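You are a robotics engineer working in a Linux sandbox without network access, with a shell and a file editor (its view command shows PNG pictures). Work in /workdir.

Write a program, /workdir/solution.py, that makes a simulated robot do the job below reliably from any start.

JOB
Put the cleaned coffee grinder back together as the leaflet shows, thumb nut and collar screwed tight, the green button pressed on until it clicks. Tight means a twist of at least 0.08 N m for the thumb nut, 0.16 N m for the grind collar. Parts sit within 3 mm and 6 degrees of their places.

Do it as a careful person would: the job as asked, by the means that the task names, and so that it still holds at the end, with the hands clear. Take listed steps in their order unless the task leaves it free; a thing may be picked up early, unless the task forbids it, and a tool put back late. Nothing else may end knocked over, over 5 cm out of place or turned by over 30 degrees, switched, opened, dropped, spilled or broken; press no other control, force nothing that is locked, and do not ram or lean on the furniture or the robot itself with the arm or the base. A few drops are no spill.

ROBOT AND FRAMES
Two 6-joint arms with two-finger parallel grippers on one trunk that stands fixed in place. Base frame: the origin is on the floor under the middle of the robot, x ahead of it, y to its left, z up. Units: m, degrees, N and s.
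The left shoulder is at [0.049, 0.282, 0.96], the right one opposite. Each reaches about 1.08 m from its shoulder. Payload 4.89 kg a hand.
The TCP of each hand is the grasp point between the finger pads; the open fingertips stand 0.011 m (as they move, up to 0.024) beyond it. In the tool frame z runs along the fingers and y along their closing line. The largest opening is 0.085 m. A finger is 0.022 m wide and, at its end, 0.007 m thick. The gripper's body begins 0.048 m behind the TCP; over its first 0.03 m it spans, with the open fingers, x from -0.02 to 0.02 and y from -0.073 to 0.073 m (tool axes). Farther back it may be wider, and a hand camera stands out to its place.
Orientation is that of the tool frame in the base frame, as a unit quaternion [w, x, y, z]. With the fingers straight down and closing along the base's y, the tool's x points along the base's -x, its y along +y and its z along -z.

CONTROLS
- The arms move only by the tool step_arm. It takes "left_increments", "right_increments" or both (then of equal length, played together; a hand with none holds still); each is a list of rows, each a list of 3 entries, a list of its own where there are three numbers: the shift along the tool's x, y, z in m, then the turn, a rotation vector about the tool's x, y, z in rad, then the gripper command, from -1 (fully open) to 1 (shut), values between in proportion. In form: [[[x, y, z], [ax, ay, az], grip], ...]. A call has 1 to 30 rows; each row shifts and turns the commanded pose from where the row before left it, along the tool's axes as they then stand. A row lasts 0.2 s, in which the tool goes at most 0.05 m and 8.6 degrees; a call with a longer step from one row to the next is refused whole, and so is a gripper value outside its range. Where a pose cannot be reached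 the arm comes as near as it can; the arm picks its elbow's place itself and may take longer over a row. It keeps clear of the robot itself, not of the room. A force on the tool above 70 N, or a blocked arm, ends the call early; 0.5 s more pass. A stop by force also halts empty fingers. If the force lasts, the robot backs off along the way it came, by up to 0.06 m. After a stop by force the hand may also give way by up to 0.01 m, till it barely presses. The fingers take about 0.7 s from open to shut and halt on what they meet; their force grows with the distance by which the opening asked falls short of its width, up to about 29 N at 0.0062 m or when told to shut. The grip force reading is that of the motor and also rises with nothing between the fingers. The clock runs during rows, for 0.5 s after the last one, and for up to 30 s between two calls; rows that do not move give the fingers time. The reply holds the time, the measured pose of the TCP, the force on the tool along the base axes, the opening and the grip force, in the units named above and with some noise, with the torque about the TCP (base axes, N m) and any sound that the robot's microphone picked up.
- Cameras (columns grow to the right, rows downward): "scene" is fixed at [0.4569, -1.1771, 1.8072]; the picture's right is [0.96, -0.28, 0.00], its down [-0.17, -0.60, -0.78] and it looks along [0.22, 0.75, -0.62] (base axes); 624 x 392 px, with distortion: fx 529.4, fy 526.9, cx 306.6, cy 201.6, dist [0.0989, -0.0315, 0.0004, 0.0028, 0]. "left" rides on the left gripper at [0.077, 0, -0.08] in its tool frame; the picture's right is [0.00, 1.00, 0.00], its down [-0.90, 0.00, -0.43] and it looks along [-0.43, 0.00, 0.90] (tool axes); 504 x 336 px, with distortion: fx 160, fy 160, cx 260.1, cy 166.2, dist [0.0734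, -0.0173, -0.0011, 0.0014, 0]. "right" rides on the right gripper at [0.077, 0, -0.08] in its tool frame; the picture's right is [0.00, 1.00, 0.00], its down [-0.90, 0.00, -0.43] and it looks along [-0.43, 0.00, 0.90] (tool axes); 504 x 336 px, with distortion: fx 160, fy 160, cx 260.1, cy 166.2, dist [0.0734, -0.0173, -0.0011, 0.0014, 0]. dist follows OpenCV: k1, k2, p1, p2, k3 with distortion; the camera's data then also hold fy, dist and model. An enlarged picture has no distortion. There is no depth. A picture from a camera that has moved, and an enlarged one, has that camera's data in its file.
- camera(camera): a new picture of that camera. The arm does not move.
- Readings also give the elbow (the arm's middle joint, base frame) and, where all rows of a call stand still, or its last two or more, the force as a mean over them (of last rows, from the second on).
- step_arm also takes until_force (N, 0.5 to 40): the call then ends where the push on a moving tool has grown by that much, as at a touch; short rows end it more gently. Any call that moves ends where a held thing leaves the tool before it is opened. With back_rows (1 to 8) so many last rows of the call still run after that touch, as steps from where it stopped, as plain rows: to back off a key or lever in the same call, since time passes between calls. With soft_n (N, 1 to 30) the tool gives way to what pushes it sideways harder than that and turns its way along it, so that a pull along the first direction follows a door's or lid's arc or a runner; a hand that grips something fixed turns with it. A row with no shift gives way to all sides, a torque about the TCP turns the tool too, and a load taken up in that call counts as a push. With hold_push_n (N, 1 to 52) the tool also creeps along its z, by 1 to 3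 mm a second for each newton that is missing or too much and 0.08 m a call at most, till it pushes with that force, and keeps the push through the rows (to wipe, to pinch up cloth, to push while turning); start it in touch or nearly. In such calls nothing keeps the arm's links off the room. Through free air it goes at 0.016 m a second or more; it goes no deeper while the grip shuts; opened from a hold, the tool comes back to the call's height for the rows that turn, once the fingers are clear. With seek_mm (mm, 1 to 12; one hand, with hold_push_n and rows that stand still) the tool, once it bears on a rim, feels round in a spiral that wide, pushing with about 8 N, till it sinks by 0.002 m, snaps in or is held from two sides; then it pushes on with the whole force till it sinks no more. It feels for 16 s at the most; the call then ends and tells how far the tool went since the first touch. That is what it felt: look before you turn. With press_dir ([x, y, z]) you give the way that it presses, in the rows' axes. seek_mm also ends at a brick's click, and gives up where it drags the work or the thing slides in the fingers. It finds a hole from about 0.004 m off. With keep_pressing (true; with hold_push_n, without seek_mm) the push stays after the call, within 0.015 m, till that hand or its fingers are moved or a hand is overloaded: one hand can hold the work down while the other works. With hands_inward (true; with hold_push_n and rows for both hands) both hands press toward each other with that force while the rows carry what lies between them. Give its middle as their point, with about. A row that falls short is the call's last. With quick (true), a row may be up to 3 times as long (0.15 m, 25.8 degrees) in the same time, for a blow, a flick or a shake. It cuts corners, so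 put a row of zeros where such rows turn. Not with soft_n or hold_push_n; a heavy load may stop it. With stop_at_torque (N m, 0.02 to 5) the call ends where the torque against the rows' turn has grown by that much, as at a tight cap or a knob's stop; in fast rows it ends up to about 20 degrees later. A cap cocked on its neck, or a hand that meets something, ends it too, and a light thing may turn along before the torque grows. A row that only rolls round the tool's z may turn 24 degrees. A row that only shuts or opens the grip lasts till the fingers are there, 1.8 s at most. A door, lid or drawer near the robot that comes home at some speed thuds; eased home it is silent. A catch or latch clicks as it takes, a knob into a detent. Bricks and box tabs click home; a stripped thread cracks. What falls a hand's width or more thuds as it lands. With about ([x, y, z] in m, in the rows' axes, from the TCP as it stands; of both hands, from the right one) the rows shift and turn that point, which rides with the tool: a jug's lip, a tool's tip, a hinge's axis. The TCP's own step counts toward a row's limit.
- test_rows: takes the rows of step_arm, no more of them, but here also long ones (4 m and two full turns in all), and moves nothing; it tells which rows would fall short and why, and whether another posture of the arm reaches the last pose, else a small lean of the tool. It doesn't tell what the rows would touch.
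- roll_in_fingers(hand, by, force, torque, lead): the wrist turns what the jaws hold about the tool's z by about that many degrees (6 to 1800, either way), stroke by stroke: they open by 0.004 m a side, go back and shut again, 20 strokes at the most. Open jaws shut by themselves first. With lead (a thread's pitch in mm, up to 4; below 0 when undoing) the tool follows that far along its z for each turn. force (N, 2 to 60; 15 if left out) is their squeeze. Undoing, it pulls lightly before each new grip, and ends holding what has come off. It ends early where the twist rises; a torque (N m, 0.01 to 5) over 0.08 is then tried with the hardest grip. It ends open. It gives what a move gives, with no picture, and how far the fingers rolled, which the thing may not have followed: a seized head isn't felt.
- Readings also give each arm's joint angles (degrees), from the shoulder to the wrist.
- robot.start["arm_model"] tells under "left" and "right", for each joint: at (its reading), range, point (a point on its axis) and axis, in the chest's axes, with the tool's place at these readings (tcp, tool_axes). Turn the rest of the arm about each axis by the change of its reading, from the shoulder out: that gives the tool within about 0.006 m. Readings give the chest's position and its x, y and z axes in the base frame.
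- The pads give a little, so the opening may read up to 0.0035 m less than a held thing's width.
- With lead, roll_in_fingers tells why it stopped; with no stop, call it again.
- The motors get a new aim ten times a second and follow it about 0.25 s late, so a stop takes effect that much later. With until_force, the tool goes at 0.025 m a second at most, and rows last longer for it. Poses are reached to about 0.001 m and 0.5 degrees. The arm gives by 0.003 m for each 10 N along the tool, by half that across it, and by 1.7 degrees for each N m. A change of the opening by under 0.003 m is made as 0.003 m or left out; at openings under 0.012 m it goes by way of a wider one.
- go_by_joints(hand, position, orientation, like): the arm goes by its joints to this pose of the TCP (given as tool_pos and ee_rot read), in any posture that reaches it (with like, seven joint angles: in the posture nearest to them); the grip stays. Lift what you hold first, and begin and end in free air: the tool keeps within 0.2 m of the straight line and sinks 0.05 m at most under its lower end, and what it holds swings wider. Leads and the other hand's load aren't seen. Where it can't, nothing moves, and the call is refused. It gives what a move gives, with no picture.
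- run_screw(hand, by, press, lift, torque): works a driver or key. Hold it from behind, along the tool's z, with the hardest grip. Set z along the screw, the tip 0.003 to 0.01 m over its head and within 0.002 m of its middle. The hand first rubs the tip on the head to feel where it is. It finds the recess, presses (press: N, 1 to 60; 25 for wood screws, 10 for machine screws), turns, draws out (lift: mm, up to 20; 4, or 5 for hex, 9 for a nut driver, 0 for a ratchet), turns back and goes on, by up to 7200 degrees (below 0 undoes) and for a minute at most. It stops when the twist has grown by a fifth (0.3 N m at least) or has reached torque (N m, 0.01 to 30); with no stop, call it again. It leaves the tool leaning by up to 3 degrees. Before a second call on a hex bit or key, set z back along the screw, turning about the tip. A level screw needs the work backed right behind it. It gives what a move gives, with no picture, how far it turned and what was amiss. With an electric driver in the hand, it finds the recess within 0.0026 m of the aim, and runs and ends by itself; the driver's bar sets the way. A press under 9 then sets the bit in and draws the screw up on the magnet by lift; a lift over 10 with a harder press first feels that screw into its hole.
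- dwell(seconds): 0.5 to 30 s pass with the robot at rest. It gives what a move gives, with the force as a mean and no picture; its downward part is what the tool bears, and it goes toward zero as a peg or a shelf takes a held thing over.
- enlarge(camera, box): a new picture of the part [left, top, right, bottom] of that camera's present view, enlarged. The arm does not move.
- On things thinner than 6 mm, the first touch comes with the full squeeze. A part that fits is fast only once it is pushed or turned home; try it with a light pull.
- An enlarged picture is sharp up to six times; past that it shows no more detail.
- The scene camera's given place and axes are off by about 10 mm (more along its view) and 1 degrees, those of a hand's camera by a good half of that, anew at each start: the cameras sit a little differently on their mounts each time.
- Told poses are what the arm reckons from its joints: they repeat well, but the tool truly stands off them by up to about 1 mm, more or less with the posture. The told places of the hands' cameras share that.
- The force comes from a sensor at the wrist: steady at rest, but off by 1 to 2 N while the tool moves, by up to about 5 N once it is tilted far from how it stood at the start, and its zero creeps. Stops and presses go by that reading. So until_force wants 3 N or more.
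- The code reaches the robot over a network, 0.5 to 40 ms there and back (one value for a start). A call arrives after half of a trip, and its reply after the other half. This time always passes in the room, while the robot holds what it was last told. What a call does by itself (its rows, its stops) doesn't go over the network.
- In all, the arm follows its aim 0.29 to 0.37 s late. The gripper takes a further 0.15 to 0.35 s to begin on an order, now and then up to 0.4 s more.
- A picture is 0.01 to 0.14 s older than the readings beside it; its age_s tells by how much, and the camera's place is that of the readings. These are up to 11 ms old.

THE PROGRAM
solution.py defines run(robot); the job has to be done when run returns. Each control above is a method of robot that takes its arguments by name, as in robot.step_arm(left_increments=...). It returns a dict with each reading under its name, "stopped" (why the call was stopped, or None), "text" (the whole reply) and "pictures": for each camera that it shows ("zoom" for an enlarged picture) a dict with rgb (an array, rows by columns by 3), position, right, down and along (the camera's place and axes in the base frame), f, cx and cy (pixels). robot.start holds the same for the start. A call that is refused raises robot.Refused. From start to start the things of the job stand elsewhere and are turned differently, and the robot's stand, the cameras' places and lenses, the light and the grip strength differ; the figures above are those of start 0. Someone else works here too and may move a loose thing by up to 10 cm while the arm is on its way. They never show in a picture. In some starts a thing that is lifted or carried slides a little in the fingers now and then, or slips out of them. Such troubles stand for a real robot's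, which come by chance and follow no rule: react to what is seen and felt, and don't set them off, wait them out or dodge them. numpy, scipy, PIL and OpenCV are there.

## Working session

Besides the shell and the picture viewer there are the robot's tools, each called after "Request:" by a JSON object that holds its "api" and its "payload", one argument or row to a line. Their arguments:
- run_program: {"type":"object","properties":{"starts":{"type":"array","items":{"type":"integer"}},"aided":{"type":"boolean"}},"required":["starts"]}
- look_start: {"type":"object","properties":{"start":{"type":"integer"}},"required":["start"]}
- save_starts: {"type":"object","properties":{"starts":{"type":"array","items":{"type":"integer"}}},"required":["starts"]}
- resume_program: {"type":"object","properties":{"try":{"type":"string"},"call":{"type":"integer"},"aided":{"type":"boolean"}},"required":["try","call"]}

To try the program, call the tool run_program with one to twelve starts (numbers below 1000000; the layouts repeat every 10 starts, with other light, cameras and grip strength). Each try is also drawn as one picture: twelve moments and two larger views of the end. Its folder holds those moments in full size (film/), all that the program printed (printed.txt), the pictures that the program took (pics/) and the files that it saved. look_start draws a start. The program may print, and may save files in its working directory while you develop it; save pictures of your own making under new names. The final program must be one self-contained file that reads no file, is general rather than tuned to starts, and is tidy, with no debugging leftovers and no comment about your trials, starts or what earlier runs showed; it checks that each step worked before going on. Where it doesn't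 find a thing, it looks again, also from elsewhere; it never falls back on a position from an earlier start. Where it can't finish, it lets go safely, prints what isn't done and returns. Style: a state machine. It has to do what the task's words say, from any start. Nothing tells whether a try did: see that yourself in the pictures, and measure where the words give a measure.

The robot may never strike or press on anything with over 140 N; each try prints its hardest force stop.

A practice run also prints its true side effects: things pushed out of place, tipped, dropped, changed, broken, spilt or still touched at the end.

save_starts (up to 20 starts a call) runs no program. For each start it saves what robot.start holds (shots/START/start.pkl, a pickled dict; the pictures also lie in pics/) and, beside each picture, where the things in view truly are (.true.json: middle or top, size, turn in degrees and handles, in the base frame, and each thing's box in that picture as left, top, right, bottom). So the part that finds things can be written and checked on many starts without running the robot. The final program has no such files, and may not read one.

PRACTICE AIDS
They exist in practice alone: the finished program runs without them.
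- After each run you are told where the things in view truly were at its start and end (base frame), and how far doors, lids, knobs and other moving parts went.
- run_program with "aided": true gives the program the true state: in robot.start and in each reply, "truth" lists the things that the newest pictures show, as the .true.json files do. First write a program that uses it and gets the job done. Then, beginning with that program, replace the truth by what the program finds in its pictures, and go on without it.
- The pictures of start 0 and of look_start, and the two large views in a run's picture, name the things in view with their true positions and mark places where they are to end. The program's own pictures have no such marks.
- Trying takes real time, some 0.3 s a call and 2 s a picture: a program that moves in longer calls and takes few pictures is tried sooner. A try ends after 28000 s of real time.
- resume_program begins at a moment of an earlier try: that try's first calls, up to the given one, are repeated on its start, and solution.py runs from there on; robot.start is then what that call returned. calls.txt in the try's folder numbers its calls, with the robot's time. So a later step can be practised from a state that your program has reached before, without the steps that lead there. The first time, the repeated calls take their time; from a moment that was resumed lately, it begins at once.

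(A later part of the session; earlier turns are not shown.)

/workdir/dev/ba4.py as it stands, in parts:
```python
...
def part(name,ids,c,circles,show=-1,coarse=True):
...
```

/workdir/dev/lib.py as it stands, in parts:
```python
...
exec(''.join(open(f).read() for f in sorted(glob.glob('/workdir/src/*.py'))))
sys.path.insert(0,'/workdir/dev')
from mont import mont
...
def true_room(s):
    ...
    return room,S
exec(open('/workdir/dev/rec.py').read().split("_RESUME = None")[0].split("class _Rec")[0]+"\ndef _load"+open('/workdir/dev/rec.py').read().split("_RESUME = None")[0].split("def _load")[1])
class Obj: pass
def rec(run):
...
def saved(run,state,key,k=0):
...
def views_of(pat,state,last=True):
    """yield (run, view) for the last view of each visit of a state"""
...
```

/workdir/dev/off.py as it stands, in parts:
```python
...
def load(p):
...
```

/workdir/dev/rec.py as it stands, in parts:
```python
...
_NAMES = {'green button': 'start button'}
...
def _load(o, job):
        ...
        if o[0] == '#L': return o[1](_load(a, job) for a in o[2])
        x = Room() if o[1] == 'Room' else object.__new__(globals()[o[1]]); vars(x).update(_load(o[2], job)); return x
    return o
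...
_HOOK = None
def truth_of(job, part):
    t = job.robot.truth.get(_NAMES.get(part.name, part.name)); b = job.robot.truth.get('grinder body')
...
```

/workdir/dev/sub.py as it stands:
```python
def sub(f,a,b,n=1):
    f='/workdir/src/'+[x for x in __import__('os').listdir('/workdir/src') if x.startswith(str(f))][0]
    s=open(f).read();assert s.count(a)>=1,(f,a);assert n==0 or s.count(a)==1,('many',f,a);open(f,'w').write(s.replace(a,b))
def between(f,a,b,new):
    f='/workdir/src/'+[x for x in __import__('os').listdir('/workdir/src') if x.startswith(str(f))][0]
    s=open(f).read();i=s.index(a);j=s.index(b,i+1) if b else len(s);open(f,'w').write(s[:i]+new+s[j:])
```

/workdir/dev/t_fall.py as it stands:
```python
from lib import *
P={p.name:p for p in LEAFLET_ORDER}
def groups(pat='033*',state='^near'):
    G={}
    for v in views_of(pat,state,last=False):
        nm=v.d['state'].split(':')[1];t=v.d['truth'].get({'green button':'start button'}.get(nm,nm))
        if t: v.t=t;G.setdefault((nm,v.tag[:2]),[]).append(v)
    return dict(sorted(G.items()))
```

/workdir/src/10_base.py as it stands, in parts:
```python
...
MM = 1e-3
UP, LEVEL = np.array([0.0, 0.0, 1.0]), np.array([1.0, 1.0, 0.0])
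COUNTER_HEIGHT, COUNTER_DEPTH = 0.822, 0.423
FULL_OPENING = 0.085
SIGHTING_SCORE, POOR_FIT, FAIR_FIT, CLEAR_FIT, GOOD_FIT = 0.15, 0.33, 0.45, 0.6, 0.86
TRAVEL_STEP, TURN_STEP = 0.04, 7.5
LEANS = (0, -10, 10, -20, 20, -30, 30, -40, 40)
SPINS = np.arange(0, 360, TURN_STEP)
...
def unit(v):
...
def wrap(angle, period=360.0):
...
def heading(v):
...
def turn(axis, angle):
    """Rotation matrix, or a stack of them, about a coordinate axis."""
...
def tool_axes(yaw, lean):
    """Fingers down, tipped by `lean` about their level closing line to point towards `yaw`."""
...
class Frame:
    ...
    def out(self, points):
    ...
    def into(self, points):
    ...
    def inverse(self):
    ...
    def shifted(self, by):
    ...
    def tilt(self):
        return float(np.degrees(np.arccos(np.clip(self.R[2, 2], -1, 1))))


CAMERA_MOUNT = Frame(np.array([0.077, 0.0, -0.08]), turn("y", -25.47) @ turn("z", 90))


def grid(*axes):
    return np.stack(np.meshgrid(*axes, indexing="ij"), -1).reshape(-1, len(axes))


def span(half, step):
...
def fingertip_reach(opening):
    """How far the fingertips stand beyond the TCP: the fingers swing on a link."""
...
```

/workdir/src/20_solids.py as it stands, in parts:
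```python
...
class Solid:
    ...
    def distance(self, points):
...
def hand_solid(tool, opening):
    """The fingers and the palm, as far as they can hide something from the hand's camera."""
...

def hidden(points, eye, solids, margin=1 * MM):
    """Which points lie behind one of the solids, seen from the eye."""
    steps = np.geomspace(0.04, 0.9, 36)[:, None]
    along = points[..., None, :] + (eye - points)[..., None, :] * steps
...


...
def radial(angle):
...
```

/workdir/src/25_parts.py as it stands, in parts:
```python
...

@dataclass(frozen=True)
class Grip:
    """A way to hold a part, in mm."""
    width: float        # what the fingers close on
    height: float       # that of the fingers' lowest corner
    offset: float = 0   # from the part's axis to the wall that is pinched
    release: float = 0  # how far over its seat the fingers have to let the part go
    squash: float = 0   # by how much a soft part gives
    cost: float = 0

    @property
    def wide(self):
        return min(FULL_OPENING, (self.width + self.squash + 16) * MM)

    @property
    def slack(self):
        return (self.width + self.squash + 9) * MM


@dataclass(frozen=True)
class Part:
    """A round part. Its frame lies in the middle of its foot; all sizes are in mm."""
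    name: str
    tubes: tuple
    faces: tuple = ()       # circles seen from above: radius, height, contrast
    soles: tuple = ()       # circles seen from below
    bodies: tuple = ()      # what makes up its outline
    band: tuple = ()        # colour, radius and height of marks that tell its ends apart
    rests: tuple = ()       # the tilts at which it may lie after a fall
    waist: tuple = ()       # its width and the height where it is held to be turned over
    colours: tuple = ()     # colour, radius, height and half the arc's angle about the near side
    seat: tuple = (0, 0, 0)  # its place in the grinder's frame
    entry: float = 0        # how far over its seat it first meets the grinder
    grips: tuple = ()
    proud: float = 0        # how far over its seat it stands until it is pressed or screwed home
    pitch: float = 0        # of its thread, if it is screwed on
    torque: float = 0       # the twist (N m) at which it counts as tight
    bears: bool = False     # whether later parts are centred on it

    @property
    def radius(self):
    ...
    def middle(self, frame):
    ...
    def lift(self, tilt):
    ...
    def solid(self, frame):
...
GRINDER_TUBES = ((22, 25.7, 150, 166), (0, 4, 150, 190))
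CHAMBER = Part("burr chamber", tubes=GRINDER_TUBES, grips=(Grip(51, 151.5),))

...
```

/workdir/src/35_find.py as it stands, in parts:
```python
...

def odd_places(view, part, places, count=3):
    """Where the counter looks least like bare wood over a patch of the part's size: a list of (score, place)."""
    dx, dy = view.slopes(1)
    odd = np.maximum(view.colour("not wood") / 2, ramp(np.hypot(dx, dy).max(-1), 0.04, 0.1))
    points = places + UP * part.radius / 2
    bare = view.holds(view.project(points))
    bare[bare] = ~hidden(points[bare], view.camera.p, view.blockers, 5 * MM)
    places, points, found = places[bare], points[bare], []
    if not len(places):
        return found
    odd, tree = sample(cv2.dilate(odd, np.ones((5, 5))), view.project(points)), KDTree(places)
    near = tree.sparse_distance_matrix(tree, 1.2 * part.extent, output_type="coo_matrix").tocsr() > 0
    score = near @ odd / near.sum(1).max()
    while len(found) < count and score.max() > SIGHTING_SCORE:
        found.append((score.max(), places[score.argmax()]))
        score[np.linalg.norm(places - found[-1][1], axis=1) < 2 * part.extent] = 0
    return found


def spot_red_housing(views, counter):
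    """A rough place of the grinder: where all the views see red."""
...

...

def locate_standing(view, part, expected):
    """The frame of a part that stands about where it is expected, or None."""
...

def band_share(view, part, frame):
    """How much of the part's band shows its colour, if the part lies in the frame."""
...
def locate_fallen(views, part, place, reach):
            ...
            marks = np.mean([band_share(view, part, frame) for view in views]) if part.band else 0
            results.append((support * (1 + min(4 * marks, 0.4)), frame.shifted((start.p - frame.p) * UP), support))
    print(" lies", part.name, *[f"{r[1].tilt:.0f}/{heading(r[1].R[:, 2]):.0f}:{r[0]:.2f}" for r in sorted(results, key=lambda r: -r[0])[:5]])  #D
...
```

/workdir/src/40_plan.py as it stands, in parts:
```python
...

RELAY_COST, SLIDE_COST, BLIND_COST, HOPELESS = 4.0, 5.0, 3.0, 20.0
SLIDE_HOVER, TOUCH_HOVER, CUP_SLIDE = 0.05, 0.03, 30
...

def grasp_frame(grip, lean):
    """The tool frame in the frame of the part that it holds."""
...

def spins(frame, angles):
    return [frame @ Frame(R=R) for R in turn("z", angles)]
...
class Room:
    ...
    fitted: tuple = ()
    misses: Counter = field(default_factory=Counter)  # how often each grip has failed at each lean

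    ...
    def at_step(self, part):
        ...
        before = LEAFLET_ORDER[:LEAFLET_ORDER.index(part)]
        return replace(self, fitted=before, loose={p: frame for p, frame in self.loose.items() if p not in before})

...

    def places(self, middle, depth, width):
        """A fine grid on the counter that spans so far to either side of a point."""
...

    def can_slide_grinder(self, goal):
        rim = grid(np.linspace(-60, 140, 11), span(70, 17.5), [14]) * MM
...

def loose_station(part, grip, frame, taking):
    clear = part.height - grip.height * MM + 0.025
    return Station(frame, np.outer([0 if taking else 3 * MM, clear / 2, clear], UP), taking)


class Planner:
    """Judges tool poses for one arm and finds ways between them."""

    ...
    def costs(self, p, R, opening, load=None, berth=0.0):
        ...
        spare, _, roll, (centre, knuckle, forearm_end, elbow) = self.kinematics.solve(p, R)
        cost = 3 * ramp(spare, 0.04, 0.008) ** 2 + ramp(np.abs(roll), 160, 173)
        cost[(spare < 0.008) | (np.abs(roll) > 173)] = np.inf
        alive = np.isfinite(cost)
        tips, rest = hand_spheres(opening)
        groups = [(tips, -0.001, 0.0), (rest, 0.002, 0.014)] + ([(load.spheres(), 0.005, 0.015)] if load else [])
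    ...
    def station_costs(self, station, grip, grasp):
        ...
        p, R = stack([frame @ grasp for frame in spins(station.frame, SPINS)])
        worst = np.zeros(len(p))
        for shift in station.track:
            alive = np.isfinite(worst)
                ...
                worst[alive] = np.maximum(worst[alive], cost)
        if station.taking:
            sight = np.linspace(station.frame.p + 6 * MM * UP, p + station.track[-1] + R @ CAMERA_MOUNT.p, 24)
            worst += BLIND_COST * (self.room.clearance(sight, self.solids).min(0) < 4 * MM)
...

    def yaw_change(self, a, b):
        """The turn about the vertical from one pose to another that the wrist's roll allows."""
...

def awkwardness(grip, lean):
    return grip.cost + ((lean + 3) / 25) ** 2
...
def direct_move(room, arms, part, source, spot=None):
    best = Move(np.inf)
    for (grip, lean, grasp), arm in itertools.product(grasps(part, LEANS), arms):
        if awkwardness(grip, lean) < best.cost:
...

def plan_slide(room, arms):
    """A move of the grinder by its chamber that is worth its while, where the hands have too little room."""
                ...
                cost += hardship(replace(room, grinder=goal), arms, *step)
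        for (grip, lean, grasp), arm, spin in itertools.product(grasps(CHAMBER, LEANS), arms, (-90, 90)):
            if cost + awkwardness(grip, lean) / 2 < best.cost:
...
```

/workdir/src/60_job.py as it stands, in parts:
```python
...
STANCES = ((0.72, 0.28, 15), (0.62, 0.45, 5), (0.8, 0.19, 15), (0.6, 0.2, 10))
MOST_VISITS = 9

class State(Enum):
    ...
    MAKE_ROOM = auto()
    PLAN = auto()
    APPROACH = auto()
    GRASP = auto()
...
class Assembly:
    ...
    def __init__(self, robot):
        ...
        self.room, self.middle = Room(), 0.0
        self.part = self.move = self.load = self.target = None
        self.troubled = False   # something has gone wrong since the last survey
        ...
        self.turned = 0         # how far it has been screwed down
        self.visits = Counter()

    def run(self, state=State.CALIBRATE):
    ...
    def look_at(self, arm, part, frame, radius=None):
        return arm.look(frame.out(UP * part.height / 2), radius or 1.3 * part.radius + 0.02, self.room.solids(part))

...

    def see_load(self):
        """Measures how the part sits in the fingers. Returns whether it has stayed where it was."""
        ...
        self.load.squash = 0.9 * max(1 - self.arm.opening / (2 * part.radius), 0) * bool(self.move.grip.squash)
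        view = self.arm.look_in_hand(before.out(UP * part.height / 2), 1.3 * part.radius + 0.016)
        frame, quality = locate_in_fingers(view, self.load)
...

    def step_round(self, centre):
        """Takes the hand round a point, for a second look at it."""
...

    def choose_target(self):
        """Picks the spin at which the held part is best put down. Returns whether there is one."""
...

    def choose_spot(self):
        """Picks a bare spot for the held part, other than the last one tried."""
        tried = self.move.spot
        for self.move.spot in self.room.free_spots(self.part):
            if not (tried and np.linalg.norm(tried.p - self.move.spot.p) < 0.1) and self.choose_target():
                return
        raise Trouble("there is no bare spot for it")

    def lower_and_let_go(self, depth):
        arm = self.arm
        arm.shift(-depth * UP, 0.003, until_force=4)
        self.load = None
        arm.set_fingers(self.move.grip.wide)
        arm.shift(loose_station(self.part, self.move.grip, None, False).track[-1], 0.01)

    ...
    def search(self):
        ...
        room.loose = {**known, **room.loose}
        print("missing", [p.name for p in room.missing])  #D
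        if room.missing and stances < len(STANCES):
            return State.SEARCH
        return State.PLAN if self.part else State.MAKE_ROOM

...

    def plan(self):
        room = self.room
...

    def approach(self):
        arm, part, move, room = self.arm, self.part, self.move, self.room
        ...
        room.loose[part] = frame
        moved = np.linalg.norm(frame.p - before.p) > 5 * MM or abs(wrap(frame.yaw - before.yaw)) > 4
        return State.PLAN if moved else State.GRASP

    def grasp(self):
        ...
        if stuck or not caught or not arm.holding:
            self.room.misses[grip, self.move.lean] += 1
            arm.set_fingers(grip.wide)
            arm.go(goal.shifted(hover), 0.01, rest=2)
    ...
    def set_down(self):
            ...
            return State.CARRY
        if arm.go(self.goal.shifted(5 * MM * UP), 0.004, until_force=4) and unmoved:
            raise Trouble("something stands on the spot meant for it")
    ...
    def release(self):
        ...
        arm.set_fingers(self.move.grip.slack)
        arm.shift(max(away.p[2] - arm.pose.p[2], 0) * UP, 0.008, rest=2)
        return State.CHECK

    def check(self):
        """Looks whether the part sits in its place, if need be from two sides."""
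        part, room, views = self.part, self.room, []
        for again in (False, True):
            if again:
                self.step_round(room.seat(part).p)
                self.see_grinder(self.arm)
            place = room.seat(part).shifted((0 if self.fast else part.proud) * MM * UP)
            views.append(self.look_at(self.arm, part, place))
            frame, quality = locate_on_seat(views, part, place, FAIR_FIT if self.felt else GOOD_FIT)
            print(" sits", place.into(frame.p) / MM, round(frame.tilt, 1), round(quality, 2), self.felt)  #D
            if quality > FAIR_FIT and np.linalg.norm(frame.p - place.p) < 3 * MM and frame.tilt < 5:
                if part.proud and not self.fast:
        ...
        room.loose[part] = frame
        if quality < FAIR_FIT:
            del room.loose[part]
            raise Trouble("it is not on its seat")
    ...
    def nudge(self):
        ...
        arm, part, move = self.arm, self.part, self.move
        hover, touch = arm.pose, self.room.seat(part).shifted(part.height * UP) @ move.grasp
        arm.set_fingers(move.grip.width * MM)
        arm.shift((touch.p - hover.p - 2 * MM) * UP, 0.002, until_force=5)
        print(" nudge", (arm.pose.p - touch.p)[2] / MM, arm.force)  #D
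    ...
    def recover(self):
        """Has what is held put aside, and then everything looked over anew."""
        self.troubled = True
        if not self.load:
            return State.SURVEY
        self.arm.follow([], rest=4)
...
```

View /tmp/m.png

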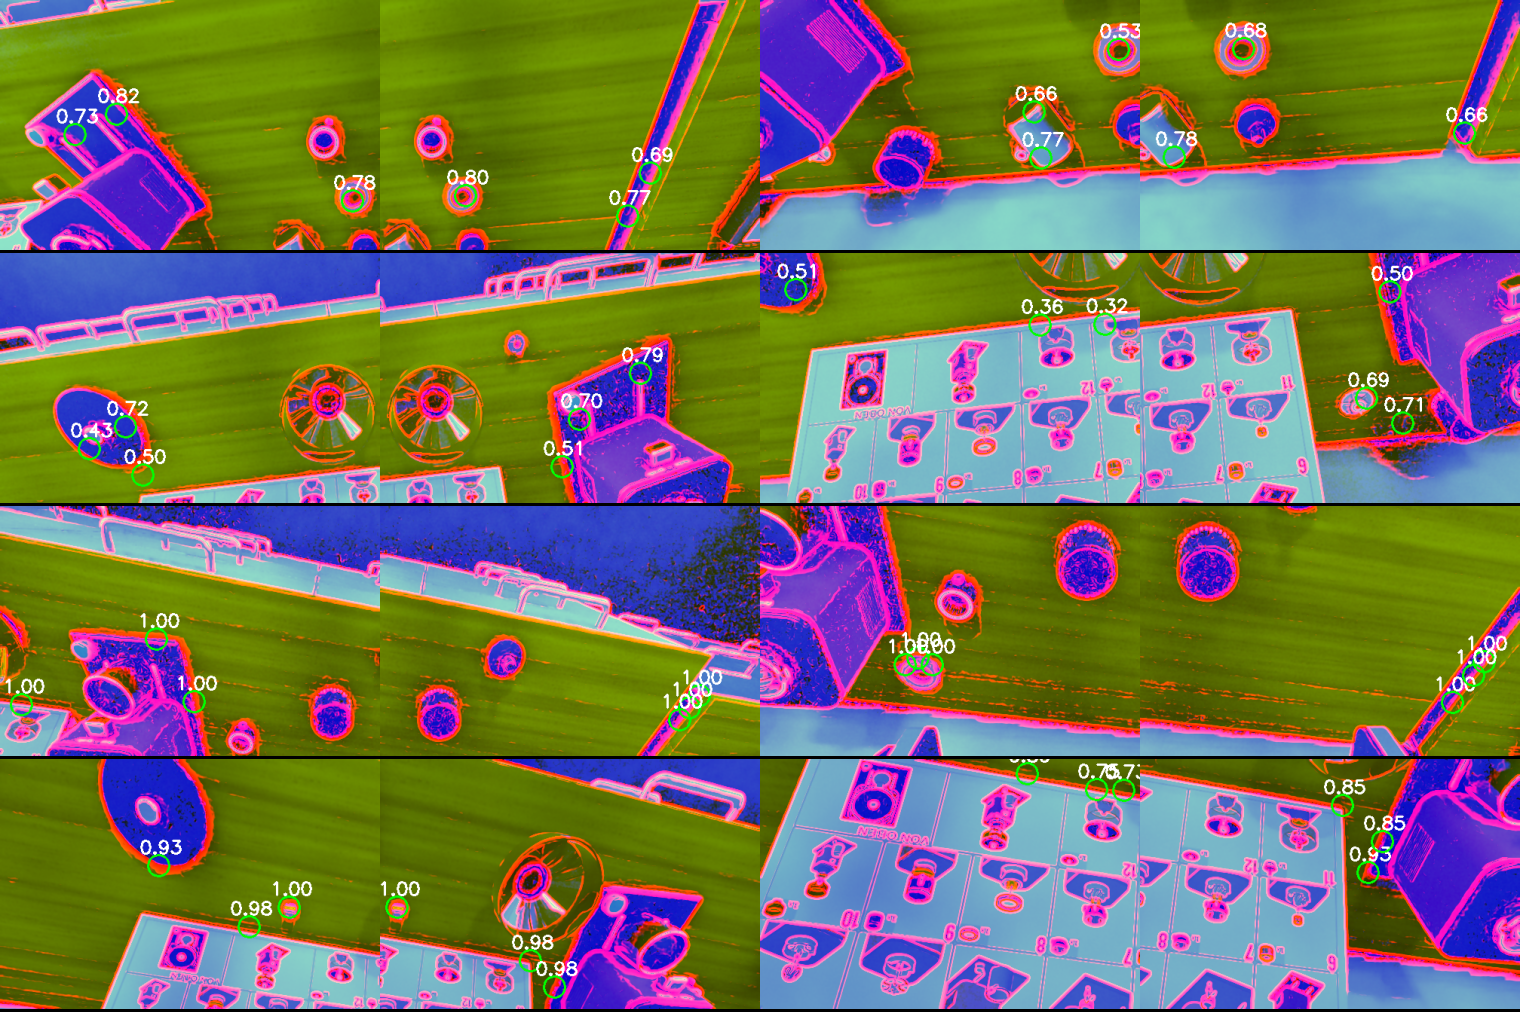

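```bash
cd /workdir && cat > /tmp/e.py <<'E'
import sys;sys.path.insert(0,'/workdir/dev')
from sub import *
sub(20,'''def hidden(points, eye, solids, margin=1 * MM):
    """Which points lie behind one of the solids, seen from the eye."""
    steps = np.geomspace(0.04, 0.9, 36)[:, None]''','''def hidden(points, eye, solids, margin=1 * MM, skip=0.04):
    """Which points lie behind one of the solids, seen from the eye. A share of the way next to them is skipped."""
    steps = np.geomspace(skip, 0.9, 36)[:, None]''')
between(35,'def odd_places','def spot_red_housing','''def odd_places(view, part, places, count=3):
    """Where the counter looks least like bare wood over a patch of the part's size: a list of (score, place)."""
    eye, found = view.camera.p, []
    places = places[view.holds(view.project(places))]
    places = places[~hidden(places, eye, view.blockers, 6 * MM, 0.003)]
    if not len(places):
        return found
    odd = np.maximum(view.colour("not wood"), ramp(np.hypot(*view.slopes(1)).max(-1), 0.04, 0.1))
    odd = sample(cv2.dilate(odd, np.ones((3, 3))), view.project(places))
    patches = KDTree(places).query_ball_point(places, 1.3 * part.extent)
    score = np.array([odd[patch].sum() for patch in patches]) / max(map(len, patches))
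    while len(found) < count and score.max() > SIGHTING_SCORE:
        place = places[score.argmax()]
        found.append((score.max(), place + (eye - place) * LEVEL * min(part.radius, part.height) / (eye - place)[2]))
        score[np.linalg.norm(places - place, axis=1) < part.extent + 0.025] = 0
    return found


''')
sub(35,'''results.append((support * (1 + min(4 * marks, 0.4)), frame.shifted((start.p - frame.p) * UP), support))''',
'''weight = 1 + min(4 * marks, 0.4) + 0.05 * (not tilt)
            results.append((support * weight, frame.shifted((start.p - frame.p) * UP), support))''')
between(35,'def locate_standing','def band_share','''def locate_loose(view, part, expected):
    """The frame of a part that stands or lies about as it is expected to, or None."""
    frame, _ = best_shift([view], part.edges, expected, level_shifts(0.012, 0.6 * MM), 0.6 * MM)
    frame, quality = fit_edges([view], part.edges, frame, (5, 5, 0.5, 0, 0, 1.0 * expected.lying))
    frame = frame.shifted((expected.p - frame.p) * UP)
    print(" seen", part.name, (frame.p - expected.p)[:2] / MM, round(quality, 2))  #D
    unmoved = np.linalg.norm(part.middle(frame) - part.middle(expected)) < 2 * MM
    if quality < (FAIR_FIT if unmoved else CLEAR_FIT) * (1 if expected.upright else 0.6):
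        return None
    return turn_to_tabs(view, frame) if part is RING and frame.upright else frame


''')
sub(60,'locate_standing','locate_loose',0)
sub(10,'''        return float(np.degrees(np.arccos(np.clip(self.R[2, 2], -1, 1))))
''','''        return float(np.degrees(np.arccos(np.clip(self.R[2, 2], -1, 1))))

    @property
    def upright(self):
        return self.tilt < 25

    @property
    def lying(self):
        return 25 <= self.tilt < 170
''')
# ---- grips carry their lean
sub(25,'''    cost: float = 0

    @property
    def wide''','''    cost: float = 0
    lean: float = 0     # of the hand against the part's axis

    @property
    def wide''')
between(40,'def grasp_frame','def spins','''def grasps(part, grips=()):
    """The ways to hold a part from above: each a grip, and the tool frame in the frame of the part."""
    for grip, lean in itertools.product(grips or part.grips, LEANS):
        axes, tip = tool_axes(0, lean), fingertip_reach(grip.width * MM)
        lead = np.clip(0.4 * lean, -6, 6) * (not grip.offset) if grip.width else 8.5 * np.sign(lean)
        contact, corner = axes @ (lead * MM, 0, tip), axes @ (np.sign(lean) * 11 * MM, 0, tip)
        slant = 0.01 * np.tan(np.radians(lean)) * bool(grip.offset)
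        grasp = Frame(np.array([slant - contact[0], grip.offset * MM, grip.height * MM - corner[2]]), axes)
        if not grip.width or keeps_off(part, grip, grasp):
            yield replace(grip, lean=lean, cost=grip.cost + ((lean + 3) / 25) ** 2), grasp


def keeps_off(part, grip, grasp):
    """Whether only the fingertips touch the part."""
    spheres = hand_spheres(grip.width * MM)[1]
    return (part.solid(grasp.inverse()).distance(spheres[:, :3]) > spheres[:, 3]).all()


def fallen_grasps(part, before, after):
    """The ways to hold a part that is to go from one tilt to another: across its waist, or by its two ends."""
    (width, height), pads = part.waist, grid(span(6, 1), [0], np.arange(3, 14))
    for lean in span(160, 10):
        axes, ups = tool_axes(0, lean), turn("y", -np.sign(lean) * np.array([before, after])) @ UP
        corners = height * UP + (pads[:, None] + [(-8, 0, -3), (8, 0, -3)]) @ axes.T
        taken, put = (corners @ ups.T).min(1).T - 3 + [[part.lift(before) / MM], [part.lift(after) / MM]]
        costs = (13 - pads[:, 2] + np.abs(pads[:, 0]) / 2 - np.minimum(put, 0)) / 8 + HOPELESS * (taken < 0.5)
        best = costs.argmin()
        grip = Grip(width, taken[best], 0, max(-put[best], 0), part.grips[0].squash, costs[best], lean)
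        grasp = Frame(height * MM * UP + axes @ (pads[best] * MM - fingertip_reach(width * MM) * UP), axes)
        if keeps_off(part, grip, grasp):
            yield grip, grasp
    if abs(before - 90) < 5 and abs(after - 90) < 5 and part.height < FULL_OPENING:
        beyond = min(part.radius - 1.5 * MM, 0.03 - part.radius) - fingertip_reach(part.height)
        grasp = Frame(np.array([0, -beyond, part.height / 2]), turn("x", 90))
        yield Grip(part.height / MM, 1.5, cost=2), Frame(R=turn("z", 90)) @ grasp


''')
between(40,'    def places(self','    def can_slide','''    def places(self, middle, depth, width, step=2 * MM):
        """A grid on the counter that spans so far to either side of a point."""
        places = grid(middle[0] + span(depth, step), middle[1] + span(width, step), [self.counter])
        return places[np.abs(self.inset(places) - COUNTER_DEPTH / 2) < COUNTER_DEPTH / 2 - 5 * MM]

    def free_spots(self, part):
        """Bare places on the counter, well apart, the roomy ones between the arms first."""
        spots, chosen = grid(np.arange(0.6, 0.92, 0.02), self.grinder.p[1] + span(0.5, 0.02), [self.counter]), []
        flat = np.min([solid.distance(spots) for solid in self.solids(part)], 0) - part.extent
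        merit = np.minimum(flat, 0.07) - 0.1 * np.abs(spots[:, 1]) - 0.1 * spots[:, 0]
        bare = (flat > 0.025) & (self.inset(spots) > 0.07)
        for spot in spots[bare][np.argsort(-merit[bare])]:
            if all(np.linalg.norm(spot - other) > 0.07 for other in chosen):
                chosen.append(spot)
        return chosen

    def without(self, parts):
        return replace(self, loose={part: frame for part, frame in self.loose.items() if part not in parts})

''')
sub(40,'return replace(self, fitted=before, loose={p: frame for p, frame in self.loose.items() if p not in before})','return replace(self.without(before), fitted=before)')
between(40,'def loose_station','class Planner','''def loose_station(part, grip, frame, taking):
    clear = (part.height - grip.height * MM if frame.upright or grip.offset else 1.3 * part.radius) + 0.025
    drop = 3 + grip.release * (abs(grip.lean) > max(LEANS) or not part.grips[0].release)
    return Station(frame, np.outer([0 if taking else drop * MM, clear / 2, clear], frame.R[:, 2] if grip.offset else UP), taking)


''')
sub(40,'''        cost = 3 * ramp(spare, 0.04, 0.008) ** 2 + ramp(np.abs(roll), 160, 173)
        cost[(spare < 0.008) | (np.abs(roll) > 173)] = np.inf
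        alive = np.isfinite(cost)
''','''        lean = np.degrees(np.arccos(np.clip(-R[:, 2, 2], -1, 1)))
        cost = 3 * ramp(spare, 0.04, 0.008) ** 2 + ramp(np.abs(roll), 160, 173) + 2 * ramp(lean, 40, MOST_LEAN) ** 2
        cost[(spare < 0.008) | (np.abs(roll) > 173) | (lean > MOST_LEAN)] = np.inf
        alive = np.isfinite(cost)
        if not alive.any():
            return cost
''')
E
python3 /tmp/e.py
```

```text
(no output)
```

```bash
cd /workdir && cat > /tmp/e.py <<'E'
import sys;sys.path.insert(0,'/workdir/dev')
from sub import *
sub(25,'''    lean: float = 0     # of the hand against the part's axis
''','''    lean: float = 0     # of the hand against the part's axis
    drop: float = 0     # how far under the part the fingertips stand as it is set down
''')
sub(40,'''        grip = Grip(width, taken[best], 0, max(-put[best], 0), part.grips[0].squash, costs[best], lean)
''','''        grip = Grip(width, taken[best], squash=part.grips[0].squash, cost=costs[best], lean=lean, drop=max(-put[best], 0))
''')
between(40,'def loose_station','class Planner','''def loose_station(part, grip, frame, taking):
    clear = (part.height - grip.height * MM if frame.upright or grip.offset else 1.3 * part.radius) + 0.025
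    heights = [0 if taking else (3 + grip.drop) * MM, clear / 2, clear]
    return Station(frame, np.outer(heights, frame.R[:, 2] if grip.offset else UP), taking)


''')
sub(40,'RELAY_COST, SLIDE_COST,','MOST_LEAN, TIPPING_TILT = 70, 70\nRELAY_COST, SLIDE_COST,')
sub(40,'''        worst = np.zeros(len(p))
''','''        slant = np.abs(R[:, 2, 1]) * station.frame.lying
        worst = np.where(slant > slant.min() + 0.06, np.inf, 0)
''')
sub(40,'''        if station.taking:
            sight = np.linspace(station.frame.p + 6 * MM * UP''','''        if station.taking and np.isfinite(worst.min()):
            sight = np.linspace(station.frame.p + 6 * MM * UP''')
sub(40,'''    def yaw_change(self, a, b):''','''    def lookout(self, part, frame, views):
        """A cost and a pose for a slanting look at a part: at one of its ends if it lies, and not as in the views."""
        middle, options = part.middle(frame), grid(*[span(0.18, 0.06)] * 2, (0.08, 0.14, 0.22), range(0, 360, 45), (0, 20))
        p, R = middle + options[:, :3], tool_axes(*options[:, 3:].T)
        local = ((middle + radial(np.arange(0, 360, 90)) * part.extent)[None] - p[:, None]) @ R
        framed = (unit(CAMERA_MOUNT.into(local))[..., 2] > 0.78).all(1)
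        framed[framed] = ~hidden(local[framed], CAMERA_MOUNT.p, [hand_solid(Frame(), FULL_OPENING)]).any(1)
        p, R = p[framed], R[framed]
        rays = p + R @ CAMERA_MOUNT.p - middle
        sight = middle + np.linspace(0.1, 1, 24)[:, None, None] * rays
        costs = (self.costs(p, R, FULL_OPENING, berth=BERTH) + 15 * np.linalg.norm(rays, axis=1)
                 + 12 * np.abs(unit(rays)[:, 2] - 0.75) - 4 * np.abs(unit(rays) @ (frame.R[:, 2] * LEVEL))
                 + 3 * BLIND_COST * ramp(self.room.clearance(sight, self.solids).min(0), part.radius, 0)
                 + sum(4 * ramp(unit(rays) @ unit(view.camera.p - middle), 0.5, 1) for view in views))
        return costs.min(), Frame(p[costs.argmin()], R[costs.argmin()])

    def yaw_change(self, a, b):''')
between(40,'def awkwardness','def plan_slide','''@dataclass
class Move:
    """Which arm takes a part, how it holds it, and the spot where it sets it down if not on its seat."""
    cost: float = np.inf
    arm: "Arm" = None
    part: Part = None
    grip: Grip = None
    grasp: Frame = None
    spot: Frame = None


def cheapest(*moves):
    return min(Move(), *moves, key=lambda move: move.cost) if moves else Move()


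def direct_move(room, arms, part, source, spot=None):
    best = Move()
    ways = grasps(part) if source.upright or not part.waist else fallen_grasps(part, source.tilt, spot.tilt)
    for (grip, grasp), arm in itertools.product(ways, arms):
        if grip.cost >= min(best.cost, HOPELESS):
            continue
        planner = Planner(arm, room, part)
        take = planner.station_costs(loose_station(part, grip, source, True), grip, grasp)
        if grip.cost + take.min() < best.cost:
            target = loose_station(part, grip, spot, False) if spot else room.seat_station(part, grip)
            swing = np.abs(wrap(source.yaw + SPINS[:, None] - target.frame.yaw - SPINS)) / 600
            if target.keyed:
                swing[(SPINS[:, None] - SPINS) % 180 != 0] = np.inf
            cost = take + (planner.station_costs(target, grip, grasp) + swing).min(1) + grip.cost + room.misses[grip]
            best = cheapest(best, Move(cost.min(), arm, part, grip, Frame(R=turn("z", SPINS[cost.argmin()])) @ grasp, spot))
    return best


def relay(room, arms, part, best, stages):
    """The move, or else the first of two that go by way of a spot to a goal, if they are much easier."""
    for spot, goal in stages:
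        later = RELAY_COST + direct_move(room, arms, part, spot, goal).cost if best.cost > RELAY_COST else np.inf
        if later < best.cost:
            first = direct_move(room, arms, part, room.loose[part], spot)
            best = cheapest(best, replace(first, cost=first.cost + later))
    return best


def plan_move(room, arms, part):
    """The next move towards the part's seat. One that has fallen over is first stood up, a quarter turn at a time."""
    source, places = room.loose[part], room.free_spots(part)[:6]
    if source.upright:
        return relay(room, arms, part, direct_move(room, arms, part, source), [(Frame(place), None) for place in places])
    tilt = source.tilt if source.lying else part.rests[0]
    layings = list(itertools.product(places[:4], range(0, 360, 45)))
    if tilt == 180:
        return cheapest(*[direct_move(room, arms, part, source, part.resting(place, TIPPING_TILT, yaw)) for place, yaw in layings])
    best = cheapest(*[direct_move(room, arms, part, source, Frame(place)) for place in places if source.lying])
    return relay(room, arms, part, best, [(part.resting(place, tilt, yaw), Frame(place)) for place, yaw in layings])


def plan_clearing(room, arms, part):
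    """A move that takes a neighbour out of the way of a part that no hand can get at."""
    def gap(place):
        return np.linalg.norm(place - room.loose[part].p)

    near = sorted((other for other, frame in room.loose.items() if other is not part and frame.upright),
                  key=lambda other: gap(room.loose[other].p) - other.radius - other.height / 2)
    for count, other in enumerate(near[:3], 1):
        if plan_move(room.without(near[:count]), arms, part).arm:
            places = [place for place in room.free_spots(other) if gap(place) > 0.2]
            return cheapest(*[direct_move(room, arms, other, room.loose[other], Frame(place)) for place in places[:6]])
    return Move()


def hardship(room, arms, part, taking):
    """The cost of the easiest way to take a part, or to seat it."""
    best, room = HOPELESS, room.at_step(part)
    for (grip, grasp), arm in itertools.product(grasps(part), arms):
        if grip.cost < best - 0.2:
            station = loose_station(part, grip, room.loose[part], True) if taking else room.seat_station(part, grip)
            best = min(best, grip.cost + Planner(arm, room, part).station_costs(station, grip, grasp).min())
    return best


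def plan_press(room, arms, part):
    """An arm, rather the first, and its tool frame with the shut fingertips on top of the part."""
    best, station = (np.inf, None, None), Station(room.seat(part).shifted(part.height * UP), np.outer([0, TOUCH_HOVER], UP))
    for (grip, grasp), arm in itertools.product(grasps(part, [FINGERTIPS]), arms):
        cost = Planner(arm, room, part).station_costs(station, grip, grasp) + grip.cost + 0.5 * arms.index(arm)
        if cost.min() < best[0]:
            best = cost.min(), arm, spins(station.frame, SPINS)[cost.argmin()] @ grasp
    return best[1:]


''')
sub(40,'(grip, lean, grasp)','(grip, grasp)',0)
sub(40,'awkwardness(grip, lean)','grip.cost',0)
sub(40,'grasps(CHAMBER, LEANS)','grasps(CHAMBER)')
sub(40,'grasps(part, LEANS)','grasps(part)')
sub(40,'best = cheapest([best, Move(cost + (grip.cost + worst) / 2, arm, grip, grasp, goal)])','best = cheapest(best, Move(cost + (grip.cost + worst) / 2, arm, CHAMBER, grip, grasp, goal))')
sub(40,'''    return min(Move(), *moves, key=lambda move: move.cost) if moves else Move()''','''    return min([Move(), *moves], key=lambda move: move.cost)''')
sub(40,'# how often each grip has failed at each lean','# how often each grip has failed')
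# ---- job
sub(60,'MOST_VISITS = 9','MOST_VISITS = 14')
sub(60,'    PLAN = auto()\n','    NEXT_PART = auto()\n    INSPECT = auto()\n    PLAN = auto()\n')
sub(60,'State.PLAN','State.NEXT_PART',0)
sub(60,'''        self.visits = Counter()
''','''        self.upset = set()      # the parts that may have fallen over
        self.visits = Counter()
''')
sub(60,'return arm.look(frame.out(UP * part.height / 2), radius or 1.3 * part.radius + 0.02,','return arm.look(part.middle(frame), radius or 1.3 * part.extent + 0.02,')
sub(60,'view = self.arm.look_in_hand(before.out(UP * part.height / 2), 1.3 * part.radius + 0.016)','view = self.arm.look_in_hand(part.middle(before), 1.3 * part.extent + 0.016)')
sub(60,'''    def see_load(self):''','''    def look_for_fallen(self, part, views):
        """Takes a closer look wherever the counter is not bare, and notes where the part most likely lies."""
        room, tried, found = self.room, [], []
        places = room.places((0.8, self.middle), 0.35, 0.75, 5 * MM)
        seen = [(score, arm, place) for arm, view in views for score, place in odd_places(view, part, places, room.solids())]
        ledges = room.grinder.out(np.array(LEDGES) * MM)
        seen += [(0, min(self.arms, key=lambda arm: np.linalg.norm(arm.pose.p - place)), place) for place in ledges]
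        for _, arm, place in sorted(seen, key=lambda sighting: -sighting[0]):
            if all(np.linalg.norm(place - other) > 0.02 for other in tried):
                tried.append(place)
                view = self.look_at(arm, part, Frame(place), 2 * part.extent + 0.03)
                found.append(locate_fallen([view], part, place, 0.6 * part.extent + 0.015))
                if found[-1][1] > CLEAR_SUPPORT:
                    break
        frame, support = max(found, key=lambda result: result[1])
        if support > FAIR_SUPPORT:
            room.loose[part] = frame
            self.upset.add(part)

    def look_from_aside(self, frame, views):
        """Takes a hand to where it sees the part well, and otherwise than in the views. Returns its arm."""
        options = {arm: Planner(arm, self.room, self.part).lookout(self.part, frame, views) for arm in self.arms}
        arm = min(options, key=lambda arm: options[arm][0] + 3 * np.linalg.norm(arm.pose.p - frame.p))
        self.park(arm)
        self.travel(arm, options[arm][1])
        arm.set_fingers(FULL_OPENING)
        return arm

    def see_load(self):''')
between(60,'    def step_round(self, centre):','    def choose_target','')
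between(60,'    def choose_spot(self):','    def lower_and_let_go','''    def choose_spot(self):
        """Picks a bare spot for the held part, other than the last one tried."""
        part, tried = self.part, self.move.spot or Frame()
        held = self.arm.pose @ self.load.frame
        for like, place in itertools.product((tried, held), self.room.free_spots(part)):
            self.move.spot = part.resting(place, like.tilt, heading(like.R[:, 2]))
            if np.linalg.norm(tried.p - place) > 0.1 and self.choose_target():
                return
        raise Trouble("there is no bare spot for it")

''')
sub(60,'loose_station(self.part, self.move.grip, None, False)','loose_station(self.part, self.move.grip, self.target, False)')
sub(60,'''        print("missing", [p.name for p in room.missing])  #D
''','''        if self.part in room.missing:
            self.look_for_fallen(self.part, tiles)
        print("missing", [p.name for p in room.missing])  #D
''')
between(60,'    def plan(self):','    def approach','''    def next_part(self):
        room = self.room
        if room.fitted == LEAFLET_ORDER:
            return State.FINISH
        part = self.part = LEAFLET_ORDER[len(room.fitted)]
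        if self.troubled:
            return State.SURVEY
        if part not in room.loose:
            return State.SEARCH
        frame = room.loose[part]
        return State.PLAN if frame.upright and (part not in self.upset or self.near_seat(frame)) else State.INSPECT

    def inspect(self):
        """Looks from two sides which way up a part lies."""
        part, loose, views = self.part, self.room.loose, []
        for _ in range(2):
            frame = loose[part]
            place = part.middle(frame) * LEVEL + (frame.p[2] - part.lift(frame.tilt)) * UP
            views.append(self.look_at(self.look_from_aside(frame, views), part, frame, 1.5 * part.extent + 0.03))
            loose[part], support = locate_fallen(views, part, place, part.extent)
            print(" truly", (part.middle(loose[part]) - true_thing(self).get("centre", 0)) / MM, true_thing(self).get("tilt"))  #D
            if support < FAIR_SUPPORT:
                del loose[part]
                return State.SEARCH
        if loose[part].upright:
            self.upset.discard(part)
        return State.PLAN

    def plan(self):
        room = self.room
        move = plan_move(room, self.arms, self.part)
        move = move if move.arm else plan_clearing(room, self.arms, self.part)
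        if not move.arm:
            raise Trouble("no hand can take it to its seat")
        self.move, self.part = move, move.part
        print("====", self.part.name, self.arm.side, tool_angles(room.loose[self.part] @ move.grasp), move.grip.width, move.grip.lean, round(move.cost, 2), move.spot and (move.spot.p, round(move.spot.tilt)))  #D
        return State.APPROACH

''')
sub(60,'''abs(wrap(frame.yaw - before.yaw)) > 4''','''np.abs(frame.R - before.R).max() > 0.07''')
sub(60,'''        return State.NEXT_PART if moved else State.GRASP''','''        return State.PLAN if moved else State.GRASP''')
sub(60,'''            self.room.misses[grip, self.move.lean] += 1
''','''            self.room.misses[grip] += 1
            self.upset.add(part)
''')
sub(60,'''        if arm.go(self.goal.shifted(5 * MM * UP), 0.004, until_force=4) and unmoved:''','''        if arm.go(self.goal.shifted((5 + self.move.grip.drop) * MM * UP), 0.004, until_force=4) and unmoved:''')
sub(60,'''        part, room, views = self.part, self.room, []
        for again in (False, True):
            if again:
                self.step_round(room.seat(part).p)
                self.see_grinder(self.arm)
''','''        arm, part, room, views = self.arm, self.part, self.room, []
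        for again in (False, True):
            if again:
                arm = self.look_from_aside(room.seat(part), views)
                self.see_grinder(arm)
''')
sub(60,'views.append(self.look_at(self.arm, part, place))','views.append(self.look_at(arm, part, place))')
sub(60,'''            if quality > FAIR_FIT and np.linalg.norm(frame.p - place.p)''','''            seen = quality > (POOR_FIT if self.felt and again else FAIR_FIT)
            if seen and np.linalg.norm(frame.p - place.p)''')
sub(60,'''        if quality < FAIR_FIT:
            del room.loose[part]''','''        if not seen:
            del room.loose[part]''')
sub(60,'''        hover, touch = arm.pose, self.room.seat(part).shifted(part.height * UP) @ move.grasp
        arm.set_fingers(move.grip.width * MM)
''','''        hover, touch = self.let_go_at, self.room.seat(part).shifted(part.height * UP) @ move.grasp
        self.park(arm)
        arm.set_fingers(move.grip.width * MM)
        self.travel(arm, hover)
''')
sub(60,'''        arm.shift(max(away.p[2] - arm.pose.p[2], 0) * UP, 0.008, rest=2)
''','''        arm.shift(max(away.p[2] - arm.pose.p[2], 0) * UP, 0.008, rest=2)
        self.let_go_at = arm.pose
''')
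sub(60,'self.part = self.move = self.load = self.target = None','self.part = self.move = self.load = self.target = self.let_go_at = None')
sub(60,'''        self.troubled = True
''','''        self.troubled = True
        self.upset.add(self.part)
''')
sub(35,'def odd_places(view, part, places, count=3):','def odd_places(view, part, places, known, count=3):')
sub(35,'eye, view.blockers, 6 * MM, 0.003)','eye, view.blockers + known, 6 * MM, 0.003)')
sub(10,'TRAVEL_STEP, TURN_STEP =','FAIR_SUPPORT, CLEAR_SUPPORT = 0.27, 0.5\nTRAVEL_STEP, TURN_STEP =')
sub(25,'CHAMBER = Part(','LEDGES = ((80, 0, 14), (115, 0, 14), (85, 50, 14), (85, -50, 14), (120, -45, 14))\nCHAMBER = Part(')
E
python3 /tmp/e.py; python3 - <<'E'
s=open('/workdir/dev/rec.py').read()
s=s.replace("def truth_of(job, part):","def true_thing(job): return job.robot.truth.get(_NAMES.get(job.part.name, job.part.name), {})\ndef truth_of(job, part):")
s=s.replace("x = Room() if o[1] == 'Room' else","x = Room() if o[1] == 'Room' else")
open('/workdir/dev/rec.py','w').write(s)
E
dev/py <<'E' | grep -v '^ lies'
from t_fall import *
K=pickle.load(open('/workdir/keep/fallen033.pkl','rb'))
def test(tag,V,room,part,c,arms=None):
    pl=room.places((0.8,room.grinder.p[1]),.35,.75,.005);t=time.time();out=[]
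    for v in V: out+=odd_places(v,part,pl,room.solids(part))
    out.sort(key=lambda o:-o[0]);d=[np.linalg.norm((o[1]-c)[:2])/MM for o in out];k=[i for i,x in enumerate(d) if x<.6*part.extent/MM+18]
    print(tag,part.name,'n',len(out),*(('rank',k[0],round(out[k[0]][0],2),'err',round(d[k[0]])) if k else ('MISS',[round(x) for x in d[:3]])),end=' ')
    if arms:
        t=time.time();m=plan_move(room,arms,part)
        print('| tilt',round(room.loose[part].tilt),round(m.cost,1),m.arm and (m.arm.side,tool_angles(room.loose[part]@m.grasp).round()[:2],m.grip.width,int(m.grip.lean),round(float(m.grip.drop),1),round(m.spot.tilt)),round(time.time()-t),'s',end='')
    print()
for s in ('50','53','54','55'):
    V=list(views_of('033_start'+s,'^tile1',last=False));room=V[0].job.room
    for (nm,ss),f in K.items():
        if ss==s: room.loose[P[nm]]=Frame(*f)
    for (nm,ss),f in K.items():
        if ss==s: test(s,V,room,P[nm],P[nm].middle(Frame(*f)),V[0].job.arms)
for run,part,c in (('029_start41',CUP,(.954,.212,0)),('035_start70',CUP,(.823,-.188,0)),('035_start76',CUP,(.917,.324,0)),('035_start72',NUT,(.75,-.381,0))):
    V=list(views_of(run,'^search:'+part.name,last=False))[:8];j=saved(run,'search',part.name);test(run,V,j.room,part,np.array(c))
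j=saved('035_start71','plan',121);t=time.time();m=plan_clearing(j.room,j.arms,NUT);print(m.part and m.part.name,m.cost,m.spot,time.time()-t)
E
```

```text
50 finger guard n 16 rank 0 0.92 err 8 | tilt 121 inf None 3 s
50 gasket n 16 rank 0 0.99 err 1 | tilt 180 5.2 ('left', array([ 90., -40.]), 36, -140, 0.0, 70) 3 s
50 green button n 24 rank 9 0.6 err 10 | tilt 180 inf None 10 s
50 grind collar n 15 rank 0 0.82 err 15 | tilt 180 4.4 ('left', array([ 45., -40.]), 60, -140, 0.0, 90) 12 s
50 grounds cup n 14 MISS [633, 652, 47] | tilt 90 inf None 10 s
50 paddle wheel n 16 rank 4 0.69 err 4 | tilt 180 inf None 4 s
53 bean hopper n 10 rank 0 0.53 err 11 | tilt 55 0.1 ('right', array([102., -45.]), 4, -10, 0.0, 0) 1 s
53 cone burr n 21 rank 6 0.5 err 24 | tilt 180 inf None 8 s
53 finger guard n 16 rank 6 0.48 err 18 | tilt 121 inf None 2 s
53 gasket n 16 rank 0 0.95 err 3 | tilt 180 5.2 ('right', array([ 45., -40.]), 36, -140, 0.0, 70) 5 s
53 green button n 21 rank 6 0.99 err 5 | tilt 88 2.2 ('left', array([-168.,  -38.]), 22, -50, 1.5, 0) 2 s
53 grounds cup n 17 rank 0 0.83 err 9 | tilt 90 4.2 ('left', array([124.,  40.]), 55, -130, 0.0, 90) 12 s
53 ring burr n 16 rank 1 0.83 err 3 | tilt 90 6.3 ('left', array([-13., -38.]), 26.0, 0, 0.0, 90) 8 s
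53 thumb nut n 21 rank 6 1.0 err 3 Traceback (most recent call last):
  File "/workdir/dev/_tmp8217.py", line 18, in <module>
    if ss==s: test(s,V,room,P[nm],P[nm].middle(Frame(*f)),V[0].job.arms)
              ~~~~^^^^^^^^^^^^^^^^^^^^^^^^^^^^^^^^^^^^^^^^^^^^^^^^^^^^^^
  File "/workdir/dev/_tmp8217.py", line 11, in test
    print('| tilt',round(room.loose[part].tilt),round(m.cost,1),m.arm and (m.arm.side,tool_angles(room.loose[part]@m.grasp).round()[:2],m.grip.width,int(m.grip.lean),round(float(m.grip.drop),1),round(m.spot.tilt)),round(time.time()-t),'s',end='')
                                                                                                                                                                                                        ^^^^^^^^^^^
AttributeError: 'NoneType' object has no attribute 'tilt'
```

```bash
cd /workdir && cat > dev/t_right.py <<'E'
from lib import *
mode,N=sys.argv[1],int(sys.argv[2]);only=sys.argv[3:] 
rng=np.random.default_rng(1)
def arms_of(S):
    rb=Obj();rb.start=S;return [Arm(rb,'left'),Arm(rb,'right')]
for part in LEAFLET_ORDER:
    if only and not any(o in part.name for o in only): continue
    for tilt in (part.rests if mode=='fall' else [0]):
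        res=[];t=time.time()
        for k in range(N):
            room,S=true_room(k%10);arms=arms_of(S);room=room.at_step(part);src=room.loose[part]
            while 1:
                a=rng.uniform(0,360);pl=src.p+radial(a)*rng.uniform(.03,.13 if mode=='fall' else .1);f=part.resting(pl,tilt,rng.uniform(0,360))
                S_=Load(part,f).spheres();P_=S_[:,:3].copy();P_[:,2]=np.maximum(P_[:,2],.85 if 0 else .828)
                if min(s.distance(P_).min() for s in room.solids(part))>(0 if mode=='fall' else .006) and .01<room.inset(P_).min() and room.inset(P_).max()<COUNTER_DEPTH-.002: break
            room.loose[part]=f;seq=''
            for _ in range(7):
                if mode=='fall' and room.loose[part].upright: break
                m=plan_move(room,arms,part)
                if not m.arm: m=plan_clearing(room,arms,part)
                if not m.arm: seq+=f'X({pl[0]:.2f},{pl[1]:.2f},w{(COUNTER_DEPTH-room.inset(pl))*100:.0f},g{room.solids()[0].distance(pl)*100:.0f},l{room.solids()[-1].distance(pl)*100:.0f})';break
                if not m.spot: seq+='s';break
                seq+='c' if m.part is not part else 'u' if m.spot.upright else 'l'
                room.loose[m.part]=Frame(m.spot.p*LEVEL+.822*UP) if abs(m.spot.tilt-TIPPING_TILT)<1 else m.spot
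            res.append(f'{k%10}{seq}')
        print(part.name,tilt,f"fail {sum('X' in r for r in res)}/{N}",*res,round(time.time()-t),flush=True)
E
cd dev; (python3 t_right.py fall 10 > /tmp/a.txt &  python3 t_right.py move 20 > /tmp/b.txt; wait); cat /tmp/a.txt /tmp/b.txt
```

```text
Still running in the background as job /tmp/bash_jobs.1000/90379cf5ab2f (pid 8236).
```

```bash
cat /tmp/a.txt /tmp/b.txt
```

```text
green button 88 fail 0/10 0u 1u 2u 3u 4u 5clu 6lu 7u 8lu 9u 56
green button 180 fail 0/10 0lu 1lu 2lu 3lu 4lu 5lu 6lu 7lu 8lu 9lu 135
grounds cup 90 fail 0/10 0lu 1lu 2u 3u 4u 5u 6u 7lu 8u 9lu 61
grounds cup 180 fail 0/10 0lu 1lu 2lu 3lu 4lu 5lu 6lu 7lu 8lu 9lu 140
paddle wheel 180 fail 10/10 0X(0.78,0.12,w25,g6,l28) 1X(0.82,0.05,w23,g4,l23) 2X(0.76,0.08,w32,g5,l26) 3X(1.00,-0.12,w2,g16,l16) 4X(0.91,0.33,w11,g5,l21) 5X(0.78,0.06,w31,g22,l43) 6X(1.01,0.06,w4,g9,l12) 7X(0.66,0.31,w34,g35,l56) 8X(0.81,0.29,w26,g7,l27) 9X(0.76,0.35,w26,g22,l45) 210
cone burr 90 fail 0/10 0lu 1u 2lu 3u 4u 5u 6lu 7lu 8u 9u 66
cone burr 180 fail 0/10 0lu 1lu 2lu 3lu 4lu 5lu 6lu 7lu 8lu 9lu 123
thumb nut 90 fail 2/10 0u 1cu 2X(0.79,-0.34,w22,g23,l1) 3u 4X(0.90,-0.20,w24,g34,l1) 5lu 6lu 7u 8cu 9lu 153
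ring burr 90 fail 0/10 0u 1lu 2lu 3u 4u 5lu 6u 7lu 8lu 9u 71
ring burr 180 fail 0/10 0lu 1lu 2lu 3lu 4lu 5lu 6lu 7lu 8lu 9lu 143
green button 0 fail 2/20 0s 1s 2s 3s 4s 5us 6s 7s 8s 9X(0.73,0.12,w30,g7,l24) 0s 1s 2s 3s 4s 5s 6s 7s 8s 9X(0.66,0.19,w36,g15,l32) 16
grounds cup 0 fail 2/20 0s 1s 2s 3s 4s 5us 6s 7s 8s 9X(0.90,0.22,w12,g12,l32) 0s 1s 2s 3s 4s 5s 6s 7s 8s 9X(0.82,0.24,w20,g10,l34) 67
paddle wheel 0 fail 1/20 0s 1s 2s 3X(0.99,-0.12,w3,g16,l16) 4s 5s 6s 7s 8s 9s 0s 1s 2s 3s 4s 5s 6s 7s 8s 9s 6
cone burr 0 fail 0/20 0s 1s 2s 3s 4s 5s 6s 7s 8s 9s 0s 1s 2s 3s 4s 5s 6s 7s 8s 9s 2
thumb nut 0 fail 0/20 0s 1s 2s 3s 4s 5s 6s 7s 8s 9s 0s 1s 2s 3s 4s 5s 6s 7s 8s 9s 2
ring burr 0 fail 0/20 0s 1s 2s 3s 4s 5s 6s 7s 8s 9s 0s 1s 2s 3s 4s 5s 6s 7s 8s 9s 1
gasket 0 fail 1/20 0s 1s 2s 3s 4s 5s 6s 7X(0.97,-0.04,w10,g6,l16) 8s 9s 0s 1s 2s 3s 4s 5s 6s 7s 8s 9s 4
grind collar 0 fail 0/20 0s 1s 2s 3s 4s 5s 6s 7s 8s 9s 0s 1s 2s 3s 4s 5s 6s 7s 8s 9s 1
bean hopper 0 fail 0/20 0s 1s 2s 3s 4s 5s 6s 7s 8s 9s 0s 1s 2s 3s 4s 5s 6s 7s 8s 9s 8
finger guard 0 fail 0/20 0s 1us 2us 3us 4s 5s 6s 7us 8s 9s 0s 1us 2us 3us 4s 5s 6s 7us 8s 9s 16
hopper lid 0 fail 0/20 0s 1s 2s 3s 4s 5s 6s 7s 8s 9s 0s 1s 2s 3s 4s 5s 6s 7s 8s 9s 2
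```

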